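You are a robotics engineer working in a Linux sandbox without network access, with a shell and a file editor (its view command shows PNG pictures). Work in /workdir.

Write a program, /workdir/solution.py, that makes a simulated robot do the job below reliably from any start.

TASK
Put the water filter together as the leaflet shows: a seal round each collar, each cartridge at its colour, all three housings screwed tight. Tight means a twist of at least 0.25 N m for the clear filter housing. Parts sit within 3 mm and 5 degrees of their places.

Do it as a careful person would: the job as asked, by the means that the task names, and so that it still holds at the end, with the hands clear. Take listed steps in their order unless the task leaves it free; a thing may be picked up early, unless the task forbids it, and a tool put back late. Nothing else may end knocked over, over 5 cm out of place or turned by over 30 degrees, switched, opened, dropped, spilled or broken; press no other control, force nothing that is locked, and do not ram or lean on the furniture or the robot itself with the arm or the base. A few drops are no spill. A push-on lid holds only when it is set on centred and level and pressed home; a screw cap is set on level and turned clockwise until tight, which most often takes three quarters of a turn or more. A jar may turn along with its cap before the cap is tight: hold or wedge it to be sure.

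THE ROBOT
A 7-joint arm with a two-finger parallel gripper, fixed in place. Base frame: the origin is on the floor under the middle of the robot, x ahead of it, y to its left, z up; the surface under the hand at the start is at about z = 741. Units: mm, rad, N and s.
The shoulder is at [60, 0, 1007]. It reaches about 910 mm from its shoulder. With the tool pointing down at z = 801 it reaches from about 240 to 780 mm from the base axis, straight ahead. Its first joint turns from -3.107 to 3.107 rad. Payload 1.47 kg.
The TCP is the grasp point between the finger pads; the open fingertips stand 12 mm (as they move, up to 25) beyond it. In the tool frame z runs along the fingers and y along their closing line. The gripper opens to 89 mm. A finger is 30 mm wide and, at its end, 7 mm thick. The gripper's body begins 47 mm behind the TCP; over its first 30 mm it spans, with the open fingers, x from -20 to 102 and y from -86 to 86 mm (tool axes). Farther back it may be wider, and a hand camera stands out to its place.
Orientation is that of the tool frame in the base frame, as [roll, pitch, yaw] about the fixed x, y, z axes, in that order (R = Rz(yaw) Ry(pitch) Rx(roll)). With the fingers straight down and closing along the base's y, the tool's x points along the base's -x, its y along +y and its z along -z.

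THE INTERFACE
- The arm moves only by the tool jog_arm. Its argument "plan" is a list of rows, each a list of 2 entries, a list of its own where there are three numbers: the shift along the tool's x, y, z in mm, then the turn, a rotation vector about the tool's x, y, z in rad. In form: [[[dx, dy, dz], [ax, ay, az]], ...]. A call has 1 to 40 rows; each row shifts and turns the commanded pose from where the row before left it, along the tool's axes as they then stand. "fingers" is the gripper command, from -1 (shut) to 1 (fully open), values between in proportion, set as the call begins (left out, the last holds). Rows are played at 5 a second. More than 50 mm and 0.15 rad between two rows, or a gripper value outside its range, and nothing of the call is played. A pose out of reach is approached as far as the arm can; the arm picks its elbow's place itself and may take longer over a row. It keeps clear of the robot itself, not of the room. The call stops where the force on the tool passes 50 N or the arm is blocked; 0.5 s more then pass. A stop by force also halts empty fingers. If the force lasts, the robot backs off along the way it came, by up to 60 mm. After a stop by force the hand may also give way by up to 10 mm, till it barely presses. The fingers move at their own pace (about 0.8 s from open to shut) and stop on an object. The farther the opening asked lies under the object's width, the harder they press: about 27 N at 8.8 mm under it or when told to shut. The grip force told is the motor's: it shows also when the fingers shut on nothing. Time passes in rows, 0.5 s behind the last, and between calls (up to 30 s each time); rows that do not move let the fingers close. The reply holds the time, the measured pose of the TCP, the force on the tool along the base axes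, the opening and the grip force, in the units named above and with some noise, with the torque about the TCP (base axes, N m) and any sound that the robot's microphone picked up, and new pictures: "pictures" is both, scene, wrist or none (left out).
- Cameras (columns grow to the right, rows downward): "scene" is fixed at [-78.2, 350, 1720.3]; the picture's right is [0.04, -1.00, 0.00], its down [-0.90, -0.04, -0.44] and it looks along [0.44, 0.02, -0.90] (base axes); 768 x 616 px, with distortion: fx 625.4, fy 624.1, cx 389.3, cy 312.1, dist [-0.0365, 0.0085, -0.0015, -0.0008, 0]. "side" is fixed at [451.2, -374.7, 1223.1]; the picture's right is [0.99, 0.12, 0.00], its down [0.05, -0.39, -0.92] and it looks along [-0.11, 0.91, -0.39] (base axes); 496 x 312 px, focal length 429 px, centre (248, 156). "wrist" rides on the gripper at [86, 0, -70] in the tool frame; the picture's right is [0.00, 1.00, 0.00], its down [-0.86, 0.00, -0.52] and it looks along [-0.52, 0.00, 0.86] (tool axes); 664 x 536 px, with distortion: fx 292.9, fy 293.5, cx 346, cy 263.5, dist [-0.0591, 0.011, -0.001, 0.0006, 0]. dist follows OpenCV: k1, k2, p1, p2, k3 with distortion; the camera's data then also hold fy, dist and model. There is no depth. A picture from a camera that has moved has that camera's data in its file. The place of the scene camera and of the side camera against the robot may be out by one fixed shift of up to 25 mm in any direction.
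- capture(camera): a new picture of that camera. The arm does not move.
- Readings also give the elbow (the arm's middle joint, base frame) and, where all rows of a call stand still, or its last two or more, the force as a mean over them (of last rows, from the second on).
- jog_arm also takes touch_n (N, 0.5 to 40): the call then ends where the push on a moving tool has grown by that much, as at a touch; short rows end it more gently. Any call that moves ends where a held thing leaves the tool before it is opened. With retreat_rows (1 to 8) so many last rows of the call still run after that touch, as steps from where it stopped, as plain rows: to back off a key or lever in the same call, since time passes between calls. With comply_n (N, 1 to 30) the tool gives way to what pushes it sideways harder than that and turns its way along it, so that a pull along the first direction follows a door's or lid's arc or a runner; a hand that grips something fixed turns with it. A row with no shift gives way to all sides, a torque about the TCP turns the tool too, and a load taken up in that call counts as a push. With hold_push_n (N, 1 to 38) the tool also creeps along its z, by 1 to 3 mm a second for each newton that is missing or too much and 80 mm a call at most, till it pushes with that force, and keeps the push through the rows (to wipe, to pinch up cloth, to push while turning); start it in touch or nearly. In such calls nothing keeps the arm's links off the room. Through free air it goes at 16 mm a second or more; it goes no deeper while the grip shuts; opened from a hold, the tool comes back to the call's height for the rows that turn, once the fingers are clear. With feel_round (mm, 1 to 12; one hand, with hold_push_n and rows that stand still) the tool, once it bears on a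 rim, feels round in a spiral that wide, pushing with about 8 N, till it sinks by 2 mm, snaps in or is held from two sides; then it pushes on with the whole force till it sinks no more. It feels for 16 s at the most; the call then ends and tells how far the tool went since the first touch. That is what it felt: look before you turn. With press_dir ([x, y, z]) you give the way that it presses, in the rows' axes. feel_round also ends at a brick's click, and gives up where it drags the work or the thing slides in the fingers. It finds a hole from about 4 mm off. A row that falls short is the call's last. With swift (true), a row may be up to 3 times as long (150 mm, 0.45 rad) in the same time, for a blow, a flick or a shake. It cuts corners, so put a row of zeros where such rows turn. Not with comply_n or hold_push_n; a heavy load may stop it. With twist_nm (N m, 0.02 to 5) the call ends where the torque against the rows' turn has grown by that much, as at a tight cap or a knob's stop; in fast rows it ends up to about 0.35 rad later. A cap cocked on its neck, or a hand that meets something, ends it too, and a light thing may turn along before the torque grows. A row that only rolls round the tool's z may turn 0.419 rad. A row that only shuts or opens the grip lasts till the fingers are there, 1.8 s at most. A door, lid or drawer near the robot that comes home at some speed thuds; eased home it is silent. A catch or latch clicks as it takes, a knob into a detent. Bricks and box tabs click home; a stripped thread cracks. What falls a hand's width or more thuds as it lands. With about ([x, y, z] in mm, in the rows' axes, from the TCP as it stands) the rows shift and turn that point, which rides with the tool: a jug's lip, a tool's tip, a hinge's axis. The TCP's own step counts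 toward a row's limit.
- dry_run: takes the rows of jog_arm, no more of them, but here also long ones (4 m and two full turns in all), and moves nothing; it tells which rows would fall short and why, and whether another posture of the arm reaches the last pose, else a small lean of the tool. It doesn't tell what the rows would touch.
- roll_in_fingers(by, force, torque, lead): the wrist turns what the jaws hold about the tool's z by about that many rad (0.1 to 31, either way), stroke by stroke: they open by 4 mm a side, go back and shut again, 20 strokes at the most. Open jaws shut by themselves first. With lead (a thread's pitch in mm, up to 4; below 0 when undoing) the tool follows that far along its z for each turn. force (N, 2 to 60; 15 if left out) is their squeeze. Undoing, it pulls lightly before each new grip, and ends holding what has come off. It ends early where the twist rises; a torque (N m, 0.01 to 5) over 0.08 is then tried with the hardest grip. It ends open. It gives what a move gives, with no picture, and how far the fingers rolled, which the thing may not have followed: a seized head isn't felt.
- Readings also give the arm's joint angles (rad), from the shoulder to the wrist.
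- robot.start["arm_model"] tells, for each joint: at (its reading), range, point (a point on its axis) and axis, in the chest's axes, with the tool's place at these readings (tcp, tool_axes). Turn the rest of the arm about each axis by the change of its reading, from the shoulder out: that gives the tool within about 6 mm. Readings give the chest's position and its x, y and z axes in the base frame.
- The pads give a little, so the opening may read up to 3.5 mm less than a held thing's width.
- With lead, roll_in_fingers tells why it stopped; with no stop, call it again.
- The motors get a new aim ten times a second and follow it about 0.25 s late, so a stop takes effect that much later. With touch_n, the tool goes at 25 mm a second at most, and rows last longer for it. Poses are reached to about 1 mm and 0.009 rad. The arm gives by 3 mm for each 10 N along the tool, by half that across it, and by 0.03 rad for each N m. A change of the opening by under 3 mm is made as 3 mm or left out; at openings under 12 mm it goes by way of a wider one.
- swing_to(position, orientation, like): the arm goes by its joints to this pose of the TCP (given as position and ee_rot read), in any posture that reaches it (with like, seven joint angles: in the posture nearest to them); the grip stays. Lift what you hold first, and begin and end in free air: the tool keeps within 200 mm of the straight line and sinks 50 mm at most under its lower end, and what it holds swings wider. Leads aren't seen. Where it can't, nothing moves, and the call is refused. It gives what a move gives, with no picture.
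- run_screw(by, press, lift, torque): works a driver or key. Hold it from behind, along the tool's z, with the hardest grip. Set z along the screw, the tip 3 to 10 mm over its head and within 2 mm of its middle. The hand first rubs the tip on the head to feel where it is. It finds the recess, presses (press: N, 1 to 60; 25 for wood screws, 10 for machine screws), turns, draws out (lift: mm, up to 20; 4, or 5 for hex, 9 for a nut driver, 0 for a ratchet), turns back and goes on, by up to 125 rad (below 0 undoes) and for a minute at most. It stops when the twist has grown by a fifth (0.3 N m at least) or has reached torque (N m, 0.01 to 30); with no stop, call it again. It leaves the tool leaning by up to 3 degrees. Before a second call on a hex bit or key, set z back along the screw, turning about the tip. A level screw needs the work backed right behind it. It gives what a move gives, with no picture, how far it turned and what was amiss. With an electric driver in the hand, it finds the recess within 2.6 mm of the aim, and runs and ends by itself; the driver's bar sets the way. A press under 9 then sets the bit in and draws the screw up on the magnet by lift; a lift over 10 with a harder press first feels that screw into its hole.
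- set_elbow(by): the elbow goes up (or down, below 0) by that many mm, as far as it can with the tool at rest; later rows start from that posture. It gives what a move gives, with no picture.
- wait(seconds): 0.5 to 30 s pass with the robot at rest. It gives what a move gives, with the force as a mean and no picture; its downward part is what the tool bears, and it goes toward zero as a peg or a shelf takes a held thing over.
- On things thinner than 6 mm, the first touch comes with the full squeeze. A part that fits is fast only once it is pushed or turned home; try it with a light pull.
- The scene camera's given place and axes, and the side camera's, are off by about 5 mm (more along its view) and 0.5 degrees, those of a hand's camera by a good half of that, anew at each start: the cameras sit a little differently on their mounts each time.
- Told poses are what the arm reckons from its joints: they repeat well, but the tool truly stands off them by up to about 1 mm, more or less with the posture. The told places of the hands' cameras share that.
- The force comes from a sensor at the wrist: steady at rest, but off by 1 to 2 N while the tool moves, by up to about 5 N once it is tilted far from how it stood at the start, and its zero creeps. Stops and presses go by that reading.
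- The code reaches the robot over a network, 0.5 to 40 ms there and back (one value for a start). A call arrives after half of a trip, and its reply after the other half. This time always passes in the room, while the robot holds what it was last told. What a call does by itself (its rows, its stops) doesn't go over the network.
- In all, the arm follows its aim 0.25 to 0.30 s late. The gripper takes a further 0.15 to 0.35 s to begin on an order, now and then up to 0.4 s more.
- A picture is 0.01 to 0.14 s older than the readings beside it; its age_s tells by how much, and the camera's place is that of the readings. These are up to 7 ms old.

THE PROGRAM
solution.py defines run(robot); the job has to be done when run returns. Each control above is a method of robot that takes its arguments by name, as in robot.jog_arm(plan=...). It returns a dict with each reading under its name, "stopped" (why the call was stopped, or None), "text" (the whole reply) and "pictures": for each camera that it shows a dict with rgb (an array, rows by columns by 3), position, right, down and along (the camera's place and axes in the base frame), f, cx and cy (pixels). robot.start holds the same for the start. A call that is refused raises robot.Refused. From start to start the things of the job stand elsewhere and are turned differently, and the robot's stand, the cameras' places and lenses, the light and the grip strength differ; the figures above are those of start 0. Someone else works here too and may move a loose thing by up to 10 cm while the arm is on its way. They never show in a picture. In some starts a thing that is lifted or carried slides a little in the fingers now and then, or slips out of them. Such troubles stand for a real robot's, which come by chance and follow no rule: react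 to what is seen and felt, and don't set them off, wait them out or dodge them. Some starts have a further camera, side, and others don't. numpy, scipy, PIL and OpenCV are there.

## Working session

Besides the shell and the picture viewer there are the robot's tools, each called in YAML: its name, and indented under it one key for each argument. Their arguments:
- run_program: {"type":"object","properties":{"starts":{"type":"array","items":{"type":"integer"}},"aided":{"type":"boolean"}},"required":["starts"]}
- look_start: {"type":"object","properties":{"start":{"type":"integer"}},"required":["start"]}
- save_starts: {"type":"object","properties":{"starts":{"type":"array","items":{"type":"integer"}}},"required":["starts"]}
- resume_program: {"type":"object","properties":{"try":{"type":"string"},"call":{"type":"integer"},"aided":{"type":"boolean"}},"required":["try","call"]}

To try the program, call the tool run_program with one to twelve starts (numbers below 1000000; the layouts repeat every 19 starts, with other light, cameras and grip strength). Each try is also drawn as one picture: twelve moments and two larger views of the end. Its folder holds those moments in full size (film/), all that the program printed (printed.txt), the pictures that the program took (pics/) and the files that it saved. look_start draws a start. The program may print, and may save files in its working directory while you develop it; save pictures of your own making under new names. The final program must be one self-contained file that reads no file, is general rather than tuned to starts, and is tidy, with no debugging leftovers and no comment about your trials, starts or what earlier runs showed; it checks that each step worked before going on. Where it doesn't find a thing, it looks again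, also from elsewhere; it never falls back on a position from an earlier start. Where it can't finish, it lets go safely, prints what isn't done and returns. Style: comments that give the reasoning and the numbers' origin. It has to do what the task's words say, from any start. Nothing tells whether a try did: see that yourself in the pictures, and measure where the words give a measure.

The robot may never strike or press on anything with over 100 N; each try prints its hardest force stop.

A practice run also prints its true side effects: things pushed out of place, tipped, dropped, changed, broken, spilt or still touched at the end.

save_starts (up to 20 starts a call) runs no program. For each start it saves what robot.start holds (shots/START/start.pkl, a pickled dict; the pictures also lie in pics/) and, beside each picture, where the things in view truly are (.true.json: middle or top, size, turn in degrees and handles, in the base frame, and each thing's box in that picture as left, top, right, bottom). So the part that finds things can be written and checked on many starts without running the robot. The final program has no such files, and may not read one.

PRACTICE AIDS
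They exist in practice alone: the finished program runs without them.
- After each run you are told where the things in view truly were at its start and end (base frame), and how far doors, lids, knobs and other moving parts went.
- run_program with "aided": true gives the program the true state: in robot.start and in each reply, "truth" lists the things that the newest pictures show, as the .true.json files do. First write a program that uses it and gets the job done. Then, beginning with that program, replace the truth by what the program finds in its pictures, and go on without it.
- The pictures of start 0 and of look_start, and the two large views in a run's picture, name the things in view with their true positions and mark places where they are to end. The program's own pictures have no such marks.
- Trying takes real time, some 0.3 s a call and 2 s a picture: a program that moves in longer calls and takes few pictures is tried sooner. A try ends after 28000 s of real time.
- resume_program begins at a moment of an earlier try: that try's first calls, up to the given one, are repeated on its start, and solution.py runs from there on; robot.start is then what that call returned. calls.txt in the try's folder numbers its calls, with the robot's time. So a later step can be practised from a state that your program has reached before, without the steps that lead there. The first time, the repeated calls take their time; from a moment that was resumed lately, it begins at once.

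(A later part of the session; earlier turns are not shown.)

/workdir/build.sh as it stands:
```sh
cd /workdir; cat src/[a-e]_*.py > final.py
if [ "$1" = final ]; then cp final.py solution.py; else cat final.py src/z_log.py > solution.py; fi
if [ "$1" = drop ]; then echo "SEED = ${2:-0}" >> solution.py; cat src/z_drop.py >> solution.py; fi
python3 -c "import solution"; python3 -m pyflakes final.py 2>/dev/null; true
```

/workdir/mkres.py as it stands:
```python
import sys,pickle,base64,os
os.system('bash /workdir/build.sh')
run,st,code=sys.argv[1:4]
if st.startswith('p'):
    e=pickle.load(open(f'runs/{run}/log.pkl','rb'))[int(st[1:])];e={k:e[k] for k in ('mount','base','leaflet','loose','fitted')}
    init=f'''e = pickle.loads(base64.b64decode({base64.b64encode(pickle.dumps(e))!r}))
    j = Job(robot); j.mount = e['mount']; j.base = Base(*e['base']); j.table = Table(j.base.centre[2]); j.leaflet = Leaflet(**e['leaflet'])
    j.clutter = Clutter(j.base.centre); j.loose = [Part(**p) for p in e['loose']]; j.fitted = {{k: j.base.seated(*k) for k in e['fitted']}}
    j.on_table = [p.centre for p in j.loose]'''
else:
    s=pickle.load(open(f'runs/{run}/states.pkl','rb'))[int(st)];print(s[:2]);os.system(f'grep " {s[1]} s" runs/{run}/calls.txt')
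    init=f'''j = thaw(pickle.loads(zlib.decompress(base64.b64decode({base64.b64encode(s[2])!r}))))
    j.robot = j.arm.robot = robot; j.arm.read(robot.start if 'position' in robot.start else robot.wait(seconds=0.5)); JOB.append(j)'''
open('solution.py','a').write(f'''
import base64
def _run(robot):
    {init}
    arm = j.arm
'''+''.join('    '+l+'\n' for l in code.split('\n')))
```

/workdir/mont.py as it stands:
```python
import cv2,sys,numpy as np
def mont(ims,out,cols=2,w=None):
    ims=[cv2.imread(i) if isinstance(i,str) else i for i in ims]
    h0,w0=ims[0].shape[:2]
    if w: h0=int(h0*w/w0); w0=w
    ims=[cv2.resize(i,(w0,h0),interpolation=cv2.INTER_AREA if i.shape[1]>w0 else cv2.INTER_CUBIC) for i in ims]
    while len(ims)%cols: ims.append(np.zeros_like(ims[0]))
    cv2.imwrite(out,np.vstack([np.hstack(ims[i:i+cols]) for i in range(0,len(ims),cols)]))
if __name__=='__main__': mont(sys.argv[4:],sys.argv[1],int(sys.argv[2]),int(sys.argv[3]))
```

View /workdir/runs/036_start19/film.png

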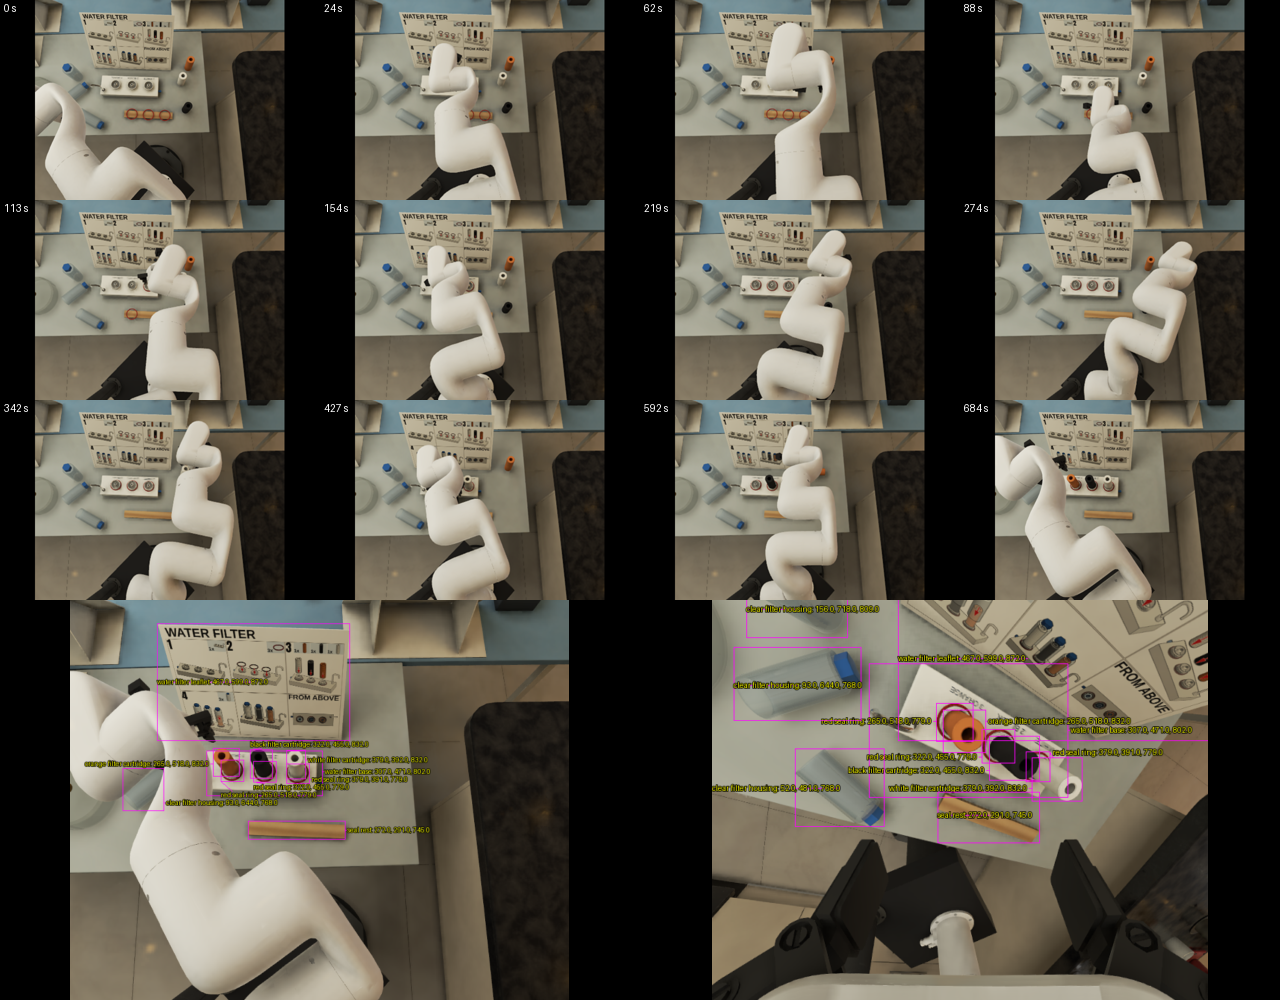

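```bash
cd /workdir && grep push_clear runs/036_start19/trace.txt | cut -c1-260; python3 mkres.py 035_start33 11 "j.table.known+=[j.leaflet.foot + LEAFLET_WIDTH / 2 * heading(j.leaflet.angle + side) for side in (-np.pi / 2, np.pi / 2)]
work(j,(2,'housing'),6)" && python3 -c "import solution"
```

```text
567.6 set_opening<push_clear<fetch<fit_cartridge<attempt n2 {'fingers': -1.0} p[ 419.3  418.9 1082.3] e[ 0.2 -0.8  0.1] F[0.4, 0.0, 0.5] T0.03 w0.0 q[ 1.   0.1 -0.2  1.7  0.3  1.2 -0.3]  
571.5 play<travel<go_best<push_clear<fetch n16 {} p[343.9 571.  843.8] e[ 1.3 -0.5 -0.4] F[1.0, 0.3, 0.3] T0.0 w0.0 q[ 1.2  0.7 -0.1  1.4  0.1  1.  -1.2]  
575.1 play<feel<push_clear<fetch<fit_cartridge n15 {'touch_n': 4.0} p[343.3 570.7 783.3] e[ 0.7 -0.8 -0.9] F[0.7, 0.1, 0.4] T0.0 w0.0 q[ 1.2  0.8 -0.1  1.5  0.1  0.9 -1.2]  
583.7 play<feel<push_clear<fetch<fit_cartridge n40 {'touch_n': 5} p[448.1 454.9 783.9] e[-0.3  0.6 -0.3] F[0.6, 0.3, 0.4] T-0.01 w0.0 q[ 1.   0.7 -0.1  1.7  0.1  0.8 -1.5]  
587.7 play<feel<push_clear<fetch<fit_cartridge n17 {'touch_n': 5} p[492.8 405.7 783.9] e[-0.6  1.2 -0.3] F[0.4, 0.6, 0.6] T0.0 w0.0 q[ 0.8  0.6 -0.1  1.7  0.1  0.8 -1.6]  
588.6 play<move<push_clear<fetch<fit_cartridge n1 {} p[484.2 414.9 784.1] e[-1.1  1.5 -0.1] F[0.6, 0.1, 0.4] T0.0 w0.0 q[ 0.9  0.6 -0.1  1.7  0.1  0.8 -1.6]  
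591.6 play<back_off<push_clear<fetch<fit_cartridge n12 {'touch_n': 10} p[484.  414.9 844.1] e[-1.2  1.4 -0.1] F[0.4, 0.3, 0.5] T0.01 w0.0 q[ 0.9  0.5 -0.1  1.7  0.1  0.9 -1.6]  
332 609.4 s jog_arm
333 609.4 s capture
((1, 'housing'), 609.4)
```

resume_program:
  try: "035_start33"
  call: 332
  aided: true

```text
start 33: the program ran to its end; ended at 1044 s after 197 calls; force stops 0; side effects: none; picture: runs/037_start33/film.png
truly, at the start (base frame, mm): water filter base middle [449.0, 299.0, 797.0], turned -44.0 degrees; red seal ring middle [325.0, 250.0, 748.0], turned -64.0 degrees; white filter cartridge middle [664.0, 31.0, 789.0], turned 108.0 degrees; red seal ring middle [362.0, 174.0, 748.0], turned -64.0 degrees; black filter cartridge middle [537.0, 64.0, 789.0], turned -91.0 degrees; red seal ring middle [399.0, 97.0, 748.0], turned -64.0 degrees; orange filter cartridge middle [615.0, 131.0, 789.0], turned -53.0 degrees; clear filter housing middle [160.0, 384.0, 763.0], turned 129.0 degrees; clear filter housing middle [263.0, 459.0, 763.0], turned 32.0 degrees; clear filter housing middle [356.0, 594.0, 763.0], turned 62.0 degrees; seal rest middle [362.0, 174.0, 740.0], turned -64.0 degrees; clear sweets lid middle [85.0, 631.0, 775.0], turned -45.0 degrees
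truly, at the end (base frame, mm): water filter base middle [449.0, 299.0, 797.0], turned -43.0 degrees; red seal ring middle [371.0, 373.0, 774.0], turned 126.0 degrees; white filter cartridge middle [371.0, 373.0, 827.0], turned 6.0 degrees; red seal ring middle [433.0, 315.0, 774.0], turned -92.0 degrees; black filter cartridge middle [433.0, 315.0, 827.0], turned -53.0 degrees; red seal ring middle [494.0, 256.0, 774.0], turned -53.0 degrees; orange filter cartridge middle [495.0, 256.0, 827.0], turned 7.0 degrees; clear filter housing middle [371.0, 373.0, 845.0], turned -73.0 degrees; clear filter housing middle [432.0, 314.0, 845.0], turned 86.0 degrees; clear filter housing middle [494.0, 256.0, 845.0], turned -3.0 degrees; seal rest middle [362.0, 174.0, 740.0], turned -64.0 degrees; water filter leaflet middle [646.0, 430.0, 866.0], turned -40.0 degrees
[14] hand housing seen [ 0.   0.  -3.7] tilt 0 true (array([-0.3,  0.3, -2.9]), 0)
[28] twists [0.44, 0.48]
```

```bash
cd /workdir && cp -r src src_bak5 && bash build.sh drop 7
```

```text
(no output)
```

run_program:
  starts: [39,41,44,46,49,51,54,56]
  aided: true

```text
start 39: the program ran to its end; ended at 805 s after 469 calls; force stops 0; side effects: none; picture: runs/038_start39/film.png
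truly, at the start (base frame, mm): water filter base middle [508.0, 231.0, 809.0], turned 138.0 degrees; red seal ring middle [353.0, 170.0, 760.0], turned -53.0 degrees; white filter cartridge middle [655.0, 10.0, 801.0], turned 133.0 degrees; red seal ring middle [405.0, 102.0, 760.0], turned -53.0 degrees; black filter cartridge middle [542.0, -72.0, 801.0], turned -33.0 degrees; red seal ring middle [456.0, 35.0, 760.0], turned -53.0 degrees; orange filter cartridge middle [738.0, 88.0, 801.0], turned 94.0 degrees; clear filter housing middle [193.0, 313.0, 775.0], turned 11.0 degrees; clear filter housing middle [275.0, 387.0, 775.0], turned -30.0 degrees; clear filter housing middle [380.0, 593.0, 775.0], turned -106.0 degrees; water filter leaflet middle [633.0, 398.0, 879.0], turned -52.0 degrees; seal rest middle [405.0, 102.0, 752.0], turned -53.0 degrees
truly, at the end (base frame, mm): water filter base middle [508.0, 231.0, 809.0], turned 138.0 degrees; red seal ring middle [525.0, 217.0, 786.0], turned -51.0 degrees; white filter cartridge middle [366.0, 322.0, 766.0], turned 138.0 degrees; red seal ring middle [588.0, 160.0, 786.0], turned -54.0 degrees; black filter cartridge middle [542.0, -72.0, 801.0], turned -33.0 degrees; red seal ring middle [462.0, 274.0, 786.0], turned -11.0 degrees; orange filter cartridge middle [740.0, 89.0, 801.0], turned 95.0 degrees; clear filter housing middle [193.0, 313.0, 775.0], turned 11.0 degrees; clear filter housing middle [275.0, 387.0, 775.0], turned -30.0 degrees; clear filter housing middle [380.0, 593.0, 775.0], turned -106.0 degrees; seal rest middle [405.0, 102.0, 752.0], turned -53.0 degrees; water filter leaflet middle [633.0, 398.0, 879.0], turned -52.0 degrees
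[18] DROP seal [488.9  66.2 871.3] tilt 1 -> [([442.0, 21.0, 760.0], 24)]
[18] Collar 1, seal: the seal left the fingers.
[20] inspect: none 0 seal
[41] DROP white [597.3 138.2 913.2] tilt 1 -> [([671.0, 58.0, 766.0], 90)]
[41] Collar 1, white cartridge: the white cartridge left the fingers.
[43] inspect: none 0 white
[46] Collar 1, white cartridge: the hand met something on its way to the white cartridge.
[48] inspect: none 0 white
[57] DROP white [412.5 420.1 913.1] tilt 1 -> [([366.0, 322.0, 766.0], 90)]
[57] Collar 1, white cartridge: the white cartridge left the fingers.
[59] inspect: none 0 white
[77] Collar 1, white cartridge: no loose white cartridge is to be seen.
[79] inspect: none 0 white
[95] Collar 1, white cartridge: no loose white cartridge is to be seen.
[97] inspect: none 0 white
[113] Collar 1, white cartridge: no loose white cartridge is to be seen.
[115] inspect: none 0 white
[131] Collar 1, white cartridge: no loose white cartridge is to be seen.
[133] inspect: none 0 white
[149] Collar 1, white cartridge: no loose white cartridge is to be seen.
[151] inspect: none 0 white
[167] Collar 1, white cartridge: no loose white cartridge is to be seen.
[169] inspect: none 0 white
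[169] Not done: white cartridge on collar 1, black cartridge on collar 2, orange cartridge on collar 3, housing on collar 1, housing on collar 2, housing on collar 3.
[169] twists []

start 41: the program ran to its end; ended at 1058 s after 552 calls; force stops 0; side effects: none; picture: runs/038_start41/film.png
truly, at the start (base frame, mm): water filter base middle [582.0, 339.0, 796.0], turned -42.0 degrees; red seal ring middle [398.0, 312.0, 747.0], turned -41.0 degrees; white filter cartridge middle [728.0, 98.0, 788.0], turned -151.0 degrees; red seal ring middle [462.0, 256.0, 747.0], turned -41.0 degrees; black filter cartridge middle [647.0, 85.0, 788.0], turned -148.0 degrees; red seal ring middle [526.0, 200.0, 747.0], turned -41.0 degrees; orange filter cartridge middle [820.0, 161.0, 788.0], turned -93.0 degrees; clear filter housing middle [331.0, 431.0, 762.0], turned 42.0 degrees; clear filter housing middle [342.0, 564.0, 762.0], turned 150.0 degrees; clear filter housing middle [453.0, 663.0, 762.0], turned -18.0 degrees; seal rest middle [462.0, 256.0, 739.0], turned -41.0 degrees; clear sweets lid middle [228.0, 718.0, 774.0], turned -49.0 degrees
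truly, at the end (base frame, mm): water filter base middle [582.0, 339.0, 796.0], turned -41.0 degrees; red seal ring middle [500.0, 409.0, 773.0], turned -39.0 degrees; white filter cartridge middle [501.0, 410.0, 826.0], turned -101.0 degrees; red seal ring middle [564.0, 353.0, 773.0], turned -42.0 degrees; black filter cartridge middle [565.0, 354.0, 826.0], turned -108.0 degrees; red seal ring middle [628.0, 297.0, 773.0], turned -32.0 degrees; orange filter cartridge middle [628.0, 297.0, 826.0], turned 57.0 degrees; clear filter housing middle [501.0, 410.0, 844.0], turned -40.0 degrees; clear filter housing middle [565.0, 354.0, 844.0], turned 6.0 degrees; clear filter housing middle [628.0, 297.0, 844.0], turned -17.0 degrees; seal rest middle [462.0, 256.0, 739.0], turned -41.0 degrees
[50] Collar 3, orange cartridge: the orange cartridge left the fingers.
[52] inspect: none 2 orange
[59] hand orange seen [  0.    0.  -13.7] tilt 0 true (array([ -0.6,  -0.4, -13.4]), 179)
[73] Collar 2, housing: the housing left the fingers.
[75] inspect: none 1 housing
[87] Collar 3, housing: the housing left the fingers.
[89] inspect: none 2 housing
[95] DROP housing [341.5 419.4 948.6] tilt 0 -> [([333.0, 327.0, 761.0], 90)]
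[95] Collar 3, housing: the housing left the fingers.
[97] inspect: none 2 housing
[103] Collar 3, housing: the housing left the fingers.
[105] inspect: none 2 housing
[109] hand housing seen [ 0.   0.  -6.4] tilt 0 true (array([ 0. , -0.9, -6.2]), 0)
[111] The filter is put together and tight.
[111] twists [0.49, 0.55, 0.47]

start 44: the program ran to its end; ended at 1042 s after 512 calls; force stops 0; side effects: none; picture: runs/038_start44/film.png
truly, at the start (base frame, mm): water filter base middle [563.0, 410.0, 794.0], turned 147.0 degrees; red seal ring middle [354.0, 352.0, 745.0], turned -34.0 degrees; white filter cartridge middle [557.0, 151.0, 786.0], turned -42.0 degrees; red seal ring middle [424.0, 304.0, 745.0], turned -34.0 degrees; black filter cartridge middle [648.0, 51.0, 786.0], turned -15.0 degrees; red seal ring middle [494.0, 256.0, 745.0], turned -34.0 degrees; orange filter cartridge middle [747.0, 216.0, 786.0], turned 96.0 degrees; clear filter housing middle [252.0, 409.0, 760.0], turned -122.0 degrees; clear filter housing middle [291.0, 548.0, 760.0], turned -20.0 degrees; clear filter housing middle [387.0, 681.0, 760.0], turned 30.0 degrees; clear sweets lid middle [132.0, 698.0, 772.0], turned -41.0 degrees; seal rest middle [424.0, 304.0, 737.0], turned -34.0 degrees
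truly, at the end (base frame, mm): water filter base middle [563.0, 411.0, 794.0], turned 147.0 degrees; red seal ring middle [510.0, 444.0, 771.0], turned -32.0 degrees; white filter cartridge middle [653.0, 352.0, 824.0], turned 53.0 degrees; red seal ring middle [581.0, 397.0, 771.0], turned -34.0 degrees; black filter cartridge middle [582.0, 398.0, 824.0], turned -10.0 degrees; red seal ring middle [652.0, 352.0, 771.0], turned -28.0 degrees; orange filter cartridge middle [511.0, 445.0, 824.0], turned 65.0 degrees; clear filter housing middle [653.0, 352.0, 842.0], turned -77.0 degrees; clear filter housing middle [581.0, 398.0, 842.0], turned -16.0 degrees; clear filter housing middle [510.0, 445.0, 842.0], turned -73.0 degrees; seal rest middle [423.0, 303.0, 737.0], turned -33.0 degrees
[36] DROP white [557.6 151.6 877.7] tilt 0 -> [([481.0, 194.0, 750.0], 90)]
[36] Collar 1, white cartridge: the white cartridge left the fingers.
[38] inspect: none 0 white
[50] DROP black [635.3  92.7 899.4] tilt 2 -> [([589.0, 153.0, 751.0], 90)]
[50] Collar 2, black cartridge: the black cartridge left the fingers.
[52] inspect: none 1 black
[79] DROP housing [287.5 493.4 839.7] tilt 10 -> [([270.0, 497.0, 801.0], 0)]
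[79] Collar 2, housing: the housing left the fingers.
[81] inspect: none 1 housing
[99] The filter is put together and tight.
[99] twists [0.47, 0.5, 0.71]

start 46: the program ran to its end; ended at 770 s after 433 calls; force stops 0; side effects: none; picture: runs/038_start46/film.png
truly, at the start (base frame, mm): water filter base middle [563.0, 421.0, 805.0], turned -48.0 degrees; red seal ring middle [412.0, 373.0, 756.0], turned -69.0 degrees; white filter cartridge middle [705.0, 162.0, 797.0], turned 147.0 degrees; red seal ring middle [443.0, 294.0, 756.0], turned -69.0 degrees; black filter cartridge middle [697.0, 44.0, 797.0], turned 75.0 degrees; red seal ring middle [474.0, 215.0, 756.0], turned -69.0 degrees; orange filter cartridge middle [651.0, 113.0, 797.0], turned 135.0 degrees; clear filter housing middle [265.0, 397.0, 771.0], turned 22.0 degrees; clear filter housing middle [320.0, 569.0, 771.0], turned 145.0 degrees; clear filter housing middle [550.0, 666.0, 771.0], turned -163.0 degrees; seal rest middle [443.0, 294.0, 748.0], turned -69.0 degrees
truly, at the end (base frame, mm): water filter base middle [563.0, 421.0, 805.0], turned -48.0 degrees; red seal ring middle [491.0, 500.0, 782.0], turned -56.0 degrees; white filter cartridge middle [705.0, 162.0, 797.0], turned 147.0 degrees; red seal ring middle [547.0, 437.0, 782.0], turned -58.0 degrees; black filter cartridge middle [697.0, 44.0, 797.0], turned 75.0 degrees; red seal ring middle [561.0, 323.0, 766.0], turned -71.0 degrees; orange filter cartridge middle [651.0, 113.0, 797.0], turned 135.0 degrees; clear filter housing middle [265.0, 397.0, 771.0], turned 22.0 degrees; clear filter housing middle [320.0, 569.0, 771.0], turned 145.0 degrees; clear filter housing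 middle [550.0, 666.0, 771.0], turned -163.0 degrees; seal rest middle [443.0, 294.0, 748.0], turned -69.0 degrees
[30] DROP seal [557.  316.5 867.1] tilt 2 -> [([561.0, 323.0, 766.0], 52)]
[30] Collar 3, seal: the seal left the fingers.
[32] inspect: none 2 seal
[50] Collar 3, seal: no loose seal is to be seen.
[52] inspect: none 2 seal
[70] Collar 3, seal: no loose seal is to be seen.
[72] inspect: none 2 seal
[90] Collar 3, seal: no loose seal is to be seen.
[92] inspect: none 2 seal
[108] Collar 3, seal: no loose seal is to be seen.
[110] inspect: none 2 seal
[126] Collar 3, seal: no loose seal is to be seen.
[128] inspect: none 2 seal
[144] Collar 3, seal: no loose seal is to be seen.
[146] inspect: none 2 seal
[162] Collar 3, seal: no loose seal is to be seen.
[164] inspect: none 2 seal
[182] Collar 3, seal: no loose seal is to be seen.
[184] inspect: none 2 seal
[184] Not done: seal on collar 3, white cartridge on collar 1, black cartridge on collar 2, orange cartridge on collar 3, housing on collar 1, housing on collar 2, housing on collar 3.
[184] twists []

start 49: the program ran to its end; ended at 1529 s after 873 calls; force stops 0; side effects: wf housing0 on the floor; picture: runs/038_start49/film.png
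truly, at the start (base frame, mm): water filter base middle [606.0, 293.0, 807.0], turned 139.0 degrees; red seal ring middle [430.0, 292.0, 758.0], turned -58.0 degrees; white filter cartridge middle [710.0, 54.0, 799.0], turned -143.0 degrees; red seal ring middle [475.0, 220.0, 758.0], turned -58.0 degrees; black filter cartridge middle [606.0, -4.0, 799.0], turned 125.0 degrees; red seal ring middle [520.0, 148.0, 758.0], turned -58.0 degrees; orange filter cartridge middle [771.0, 129.0, 799.0], turned 120.0 degrees; clear filter housing middle [318.0, 407.0, 773.0], turned -28.0 degrees; clear filter housing middle [400.0, 501.0, 773.0], turned -35.0 degrees; clear filter housing middle [456.0, 592.0, 773.0], turned -48.0 degrees
truly, at the end (base frame, mm): water filter base middle [606.0, 293.0, 807.0], turned 139.0 degrees; red seal ring middle [559.0, 334.0, 784.0], turned 7.0 degrees; white filter cartridge middle [687.0, 223.0, 837.0], turned -22.0 degrees; red seal ring middle [622.0, 277.0, 784.0], turned -59.0 degrees; black filter cartridge middle [624.0, 278.0, 837.0], turned 165.0 degrees; red seal ring middle [686.0, 223.0, 784.0], turned -70.0 degrees; orange filter cartridge middle [560.0, 335.0, 837.0], turned 130.0 degrees; clear filter housing middle [-96.0, -560.0, 33.0], turned -31.0 degrees; clear filter housing middle [687.0, 222.0, 855.0], turned -52.0 degrees; clear filter housing middle [623.0, 278.0, 855.0], turned -43.0 degrees; seal rest middle [474.0, 219.0, 750.0], turned -58.0 degrees
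[19] hand seal seen [0. 0. 0.] tilt 0 true (array([  5.4, -11.5, -10.3]), 23)
[21] Collar 1: the seal does not sit right.
[27] Collar 1: the seal does not sit right.
[44] DROP seal [429.7 291.1 873. ] tilt 0 -> [([423.0, 287.0, 758.0], 0)]
[44] Collar 3, seal: the seal left the fingers.
[46] inspect: none 2 seal
[49] Collar 3, seal: the seal left the fingers.
[51] inspect: none 2 seal
[60] DROP white [700.2 124.2 910.9] tilt 0 -> [([663.0, 54.0, 764.0], 90)]
[60] Collar 1, white cartridge: the white cartridge left the fingers.
[62] inspect: none 0 white
[86] Collar 1, housing: the housing is not where it was seen.
[88] inspect: none 0 housing
[94] DROP housing [569.9 250.  983.6] tilt 2 -> [([400.0, 501.0, 773.0], 90)]
[94] Collar 1, housing: the housing left the fingers.
[96] inspect: none 0 housing
[132] Collar 3, housing: no loose housing is to be seen.
[134] inspect: none 2 housing
[150] Collar 3, housing: no loose housing is to be seen.
[152] inspect: none 2 housing
[168] Collar 3, housing: no loose housing is to be seen.
[170] inspect: none 2 housing
[186] Collar 3, housing: no loose housing is to be seen.
[188] inspect: none 2 housing
[204] Collar 3, housing: no loose housing is to be seen.
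[206] inspect: none 2 housing
[222] Collar 3, housing: no loose housing is to be seen.
[224] inspect: none 2 housing
[240] Collar 3, housing: no loose housing is to be seen.
[242] inspect: none 2 housing
[258] Collar 3, housing: no loose housing is to be seen.
[260] inspect: none 2 housing
[276] Collar 3, housing: no loose housing is to be seen.
[278] inspect: none 2 housing
[278] Not done: housing on collar 3.
[278] twists [0.48, 0.5]

start 51: the program ran to its end; ended at 1074 s after 551 calls; force stops 0; side effects: none; picture: runs/038_start51/film.png
truly, at the start (base frame, mm): water filter base middle [575.0, 322.0, 804.0], turned -44.0 degrees; red seal ring middle [378.0, 334.0, 755.0], turned -51.0 degrees; white filter cartridge middle [583.0, 107.0, 796.0], turned 119.0 degrees; red seal ring middle [431.0, 268.0, 755.0], turned -51.0 degrees; black filter cartridge middle [684.0, 91.0, 796.0], turned 151.0 degrees; red seal ring middle [484.0, 201.0, 755.0], turned -51.0 degrees; orange filter cartridge middle [681.0, 355.0, 796.0], turned -140.0 degrees; clear filter housing middle [228.0, 395.0, 770.0], turned 167.0 degrees; clear filter housing middle [323.0, 500.0, 770.0], turned -37.0 degrees; clear filter housing middle [512.0, 690.0, 770.0], turned 19.0 degrees; seal rest middle [431.0, 268.0, 747.0], turned -51.0 degrees
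truly, at the end (base frame, mm): water filter base middle [575.0, 322.0, 804.0], turned -44.0 degrees; red seal ring middle [499.0, 398.0, 781.0], turned -62.0 degrees; white filter cartridge middle [498.0, 398.0, 834.0], turned 81.0 degrees; red seal ring middle [558.0, 338.0, 781.0], turned -50.0 degrees; black filter cartridge middle [560.0, 338.0, 834.0], turned -152.0 degrees; red seal ring middle [619.0, 278.0, 781.0], turned -49.0 degrees; orange filter cartridge middle [619.0, 279.0, 834.0], turned -59.0 degrees; clear filter housing middle [498.0, 397.0, 853.0], turned -64.0 degrees; clear filter housing middle [559.0, 338.0, 853.0], turned -14.0 degrees; clear filter housing middle [620.0, 278.0, 853.0], turned -18.0 degrees; seal rest middle [430.0, 267.0, 747.0], turned -51.0 degrees
[18] DROP seal [478.1 387.8 866.3] tilt 1 -> [([469.0, 386.0, 792.0], 22)]
[18] Collar 1, seal: the seal left the fingers.
[20] inspect: none 0 seal
[41] DROP white [537.7 263.6 909.9] tilt 1 -> [([431.0, 208.0, 769.0], 100)]
[41] Collar 1, white cartridge: the white cartridge left the fingers.
[43] inspect: none 0 white
[57] DROP black [684.2  90.7 864.6] tilt 0 -> [([690.0, 84.0, 796.0], 0)]
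[57] Collar 2, black cartridge: the black cartridge left the fingers.
[59] inspect: none 1 black
[77] DROP housing [288.5 404.5 884. ] tilt 0 -> [([289.0, 404.0, 811.0], 0)]
[77] Collar 1, housing: the housing left the fingers.
[79] inspect: none 0 housing
[91] Collar 2, housing: the housing left the fingers.
[93] inspect: none 1 housing
[111] The filter is put together and tight.
[111] twists [0.49, 0.61, 0.48]

start 54: the program ran to its end; ended at 766 s after 459 calls; force stops 0; side effects: wf seal0 on the floor; picture: runs/038_start54/film.png
truly, at the start (base frame, mm): water filter base middle [497.0, 469.0, 795.0], turned -30.0 degrees; red seal ring middle [344.0, 406.0, 746.0], turned -46.0 degrees; white filter cartridge middle [711.0, 241.0, 787.0], turned 98.0 degrees; red seal ring middle [403.0, 345.0, 746.0], turned -46.0 degrees; black filter cartridge middle [562.0, 232.0, 787.0], turned -146.0 degrees; red seal ring middle [462.0, 283.0, 746.0], turned -46.0 degrees; orange filter cartridge middle [761.0, 308.0, 787.0], turned -58.0 degrees; clear filter housing middle [221.0, 464.0, 761.0], turned -86.0 degrees; clear filter housing middle [224.0, 621.0, 761.0], turned -70.0 degrees; clear filter housing middle [321.0, 695.0, 761.0], turned -122.0 degrees; seal rest middle [403.0, 345.0, 738.0], turned -46.0 degrees; water filter leaflet middle [669.0, 580.0, 865.0], turned -38.0 degrees
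truly, at the end (base frame, mm): water filter base middle [497.0, 469.0, 795.0], turned -30.0 degrees; red seal ring middle [46.0, -880.0, 21.0], turned -100.0 degrees; white filter cartridge middle [711.0, 241.0, 787.0], turned 98.0 degrees; red seal ring middle [404.0, 524.0, 772.0], turned -25.0 degrees; black filter cartridge middle [562.0, 232.0, 787.0], turned -146.0 degrees; red seal ring middle [478.0, 480.0, 772.0], turned -24.0 degrees; orange filter cartridge middle [761.0, 308.0, 787.0], turned -58.0 degrees; clear filter housing middle [221.0, 464.0, 761.0], turned -86.0 degrees; clear filter housing middle [224.0, 621.0, 761.0], turned -70.0 degrees; clear filter housing middle [321.0, 695.0, 761.0], turned -122.0 degrees; seal rest middle [403.0, 345.0, 738.0], turned -46.0 degrees
[20] Collar 1, seal: the seal left the fingers.
[22] inspect: none 0 seal
[52] Collar 3, seal: no loose seal is to be seen.
[54] inspect: none 2 seal
[70] Collar 3, seal: no loose seal is to be seen.
[72] inspect: none 2 seal
[90] Collar 3, seal: no loose seal is to be seen.
[92] inspect: none 2 seal
[108] Collar 3, seal: no loose seal is to be seen.
[110] inspect: none 2 seal
[126] Collar 3, seal: no loose seal is to be seen.
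[128] inspect: none 2 seal
[144] Collar 3, seal: no loose seal is to be seen.
[146] inspect: none 2 seal
[162] Collar 3, seal: no loose seal is to be seen.
[164] inspect: none 2 seal
[180] Collar 3, seal: no loose seal is to be seen.
[182] inspect: none 2 seal
[198] Collar 3, seal: no loose seal is to be seen.
[200] inspect: none 2 seal
[200] Not done: seal on collar 3, white cartridge on collar 1, black cartridge on collar 2, orange cartridge on collar 3, housing on collar 1, housing on collar 2, housing on collar 3.
[200] twists []

start 56: the program ran to its end; ended at 919 s after 569 calls; force stops 0; side effects: none; picture: runs/038_start56/film.png
truly, at the start (base frame, mm): water filter base middle [406.0, 543.0, 799.0], turned -26.0 degrees; red seal ring middle [271.0, 403.0, 750.0], turned -37.0 degrees; white filter cartridge middle [647.0, 335.0, 791.0], turned 88.0 degrees; red seal ring middle [340.0, 352.0, 750.0], turned -37.0 degrees; black filter cartridge middle [519.0, 332.0, 791.0], turned -45.0 degrees; red seal ring middle [408.0, 302.0, 750.0], turned -37.0 degrees; orange filter cartridge middle [664.0, 427.0, 791.0], turned 62.0 degrees; clear filter housing middle [121.0, 469.0, 765.0], turned -79.0 degrees; clear filter housing middle [127.0, 602.0, 765.0], turned 150.0 degrees; clear filter housing middle [161.0, 792.0, 765.0], turned -128.0 degrees; seal rest middle [340.0, 352.0, 742.0], turned -37.0 degrees
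truly, at the end (base frame, mm): water filter base middle [406.0, 543.0, 799.0], turned -26.0 degrees; red seal ring middle [317.0, 513.0, 760.0], turned -28.0 degrees; white filter cartridge middle [647.0, 335.0, 791.0], turned 88.0 degrees; red seal ring middle [310.0, 589.0, 776.0], turned -16.0 degrees; black filter cartridge middle [519.0, 332.0, 791.0], turned -45.0 degrees; red seal ring middle [385.0, 553.0, 776.0], turned -19.0 degrees; orange filter cartridge middle [664.0, 427.0, 791.0], turned 62.0 degrees; clear filter housing middle [121.0, 469.0, 765.0], turned -79.0 degrees; clear filter housing middle [127.0, 602.0, 765.0], turned 150.0 degrees; clear filter housing middle [161.0, 792.0, 765.0], turned -128.0 degrees; seal rest middle [340.0, 352.0, 742.0], turned -37.0 degrees
[20] DROP seal [284.6 464.2 861. ] tilt 1 -> [([317.0, 512.0, 760.0], 129)]
[20] Collar 1, seal: the seal left the fingers.
[22] inspect: none 0 seal
[56] Collar 1, seal: no loose seal is to be seen.
[58] inspect: none 0 seal
[98] Collar 3, seal: no loose seal is to be seen.
[100] inspect: none 2 seal
[118] Collar 3, seal: no loose seal is to be seen.
[120] inspect: none 2 seal
[138] Collar 3, seal: no loose seal is to be seen.
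[140] inspect: none 2 seal
[156] Collar 3, seal: no loose seal is to be seen.
[158] inspect: none 2 seal
[176] Collar 3, seal: no loose seal is to be seen.
[178] inspect: none 2 seal
[194] Collar 3, seal: no loose seal is to be seen.
[196] inspect: none 2 seal
[212] Collar 3, seal: no loose seal is to be seen.
[214] inspect: none 2 seal
[232] Collar 3, seal: no loose seal is to be seen.
[234] inspect: none 2 seal
[250] Collar 3, seal: no loose seal is to be seen.
[252] inspect: none 2 seal
[252] Not done: seal on collar 3, white cartridge on collar 1, black cartridge on collar 2, orange cartridge on collar 3, housing on collar 1, housing on collar 2, housing on collar 3.
[252] twists []
```

```bash
cd /workdir && cat tr.sh; bash tr.sh 038_start54 16 21 230; python3 dev.py 2 664 038_start39 59 60 038_start46 32 33 038_start56 22 23
```

```text
# tr.sh RUN FROM_PIC TO_PIC
sed -n "/^PIC $2 /,/^PIC $3 /p" /workdir/runs/$1/trace.txt | grep -v -E "view_of|^STATE" | sed -E 's/play<//; s/<(_?complete|run|attempt|work)//g; s/stopped in row//; s/: the force on the tool changed.*/ touch/; s/np.float64//; s/array//g; s/([0-9]\.[0-9][0-9])[0-9]+/\1/; s/  +/ /g; s/\[ /[/g' | cut -c1-${4:-170}
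79.0 _play2<travel<go_best<approach n12 {} p[329.9 385. 832.6] e[-0.4 -0.1 -0.2] F[-0.2, 0.2, 0.4] T0.01 w88.8 q[1.1 0.2 -0.2 2.2 0.1 0.7 1.4] 
PIC 19 ['approach', 'pick_seal', 'fit_seal', 'attempt']
81.0 set_opening<approach<pick_seal<fit_seal n2 {'fingers': -0.59} p[329.9 385.2 832.4] e[-0.2 0.1 -0.3] F[0.0, 0.1, 0.2] T0.0 w18.1 q[1.1 0.2 -0.2 2.2 0.1 0.7 1.4] 
81.8 _play2<move<approach<pick_seal n1 {} p[330. 385.1 833.7] e[-0.3 -0. -0.2] F[0.1, -0.1, -0.1] T-0.01 w18.1 q[1.1 0.2 -0.2 2.2 0.1 0.7 1.4] 
84.6 _play2<feel<pick_seal<fit_seal n11 {'touch_n': 4.0} p[330.2 385.6 780.3] e[-0.1 0.5 0. ] F[0.2, 0.0, 0.5] T0.0 w18.1 q[1.1 0.3 -0.2 2.2 0.1 0.6 1.4] 
85.3 _play2<move<trim<pick_seal n1 {} p[330.2 385.5 780.2] e[-0.2 0.7 -0.1] F[0.3, 0.1, 0.4] T0.0 w18.1 q[1.1 0.3 -0.2 2.2 0.1 0.6 1.4] 
88.3 _play2<feel<pick_seal<fit_seal n16 {'touch_n': 2} p[330.4 385.2 770.2] e[-0. 0.4 5.4] F[-0.1, -0.1, 0.4] T-0.01 w18.1 q[1.1 0.3 -0.1 2.2 0.1 0.6 1.4] 12 touch
89.2 _play2<move<pick_seal<fit_seal n1 {} p[330.4 385.2 771.4] e[0. 0. 0.6] F[0.2, -0.2, 0.1] T0.0 w18.1 q[1.1 0.3 -0.1 2.2 0.1 0.6 1.4] 
90.8 set_opening<take<lift<pick_seal<fit_seal n2 {'fingers': -1.0} p[330.4 385.2 771.4] e[0. 0. 0.6] F[0.1, 0.0, 0.0] T0.0 w8.1 q[1.1 0.3 -0.1 2.2 0.1 0.6 1.4] 
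92.2 _play2<move<lift<pick_seal n4 {} p[330.3 385.1 795.8] e[-0.1 -0.1 -0. ] F[0.1, -0.2, 0.3] T-0.01 w8.1 q[1.1 0.3 -0.2 2.2 0.1 0.6 1.4] 
94.1 _play2<travel<go_best<carry_to_collar n6 {} p[354.7 431.3 882.9] e[-0.1 -0.6 0.4] F[-0.1, -0.2, 0.1] T0.0 w0.0 q[1.1 0.3 -0.1 2. 0. 0.9 1.5] 
!! ('the seal left the fingers',)
>> Collar 1, seal: the seal left the fingers.
95.4 set_opening<release<recover n2 {'fingers': -0.64} p[354.6 431.1 882.7] e[-0.1 -0.2 -0.2] F[0.0, 0.0, 0.0] T0.0 w15.9 q[1.1 0.3 -0.1 2. 0. 0.9 1.5] 
98.4 _play2<back_off<recover n12 {'touch_n': 10} p[354. 431.7 942.6] e[0.1 -0.1 -0.3] F[-0.1, 0.2, 0.3] T0.0 w15.9 q[1.1 0.2 -0.1 1.9 0. 1.1 1.5] 
```

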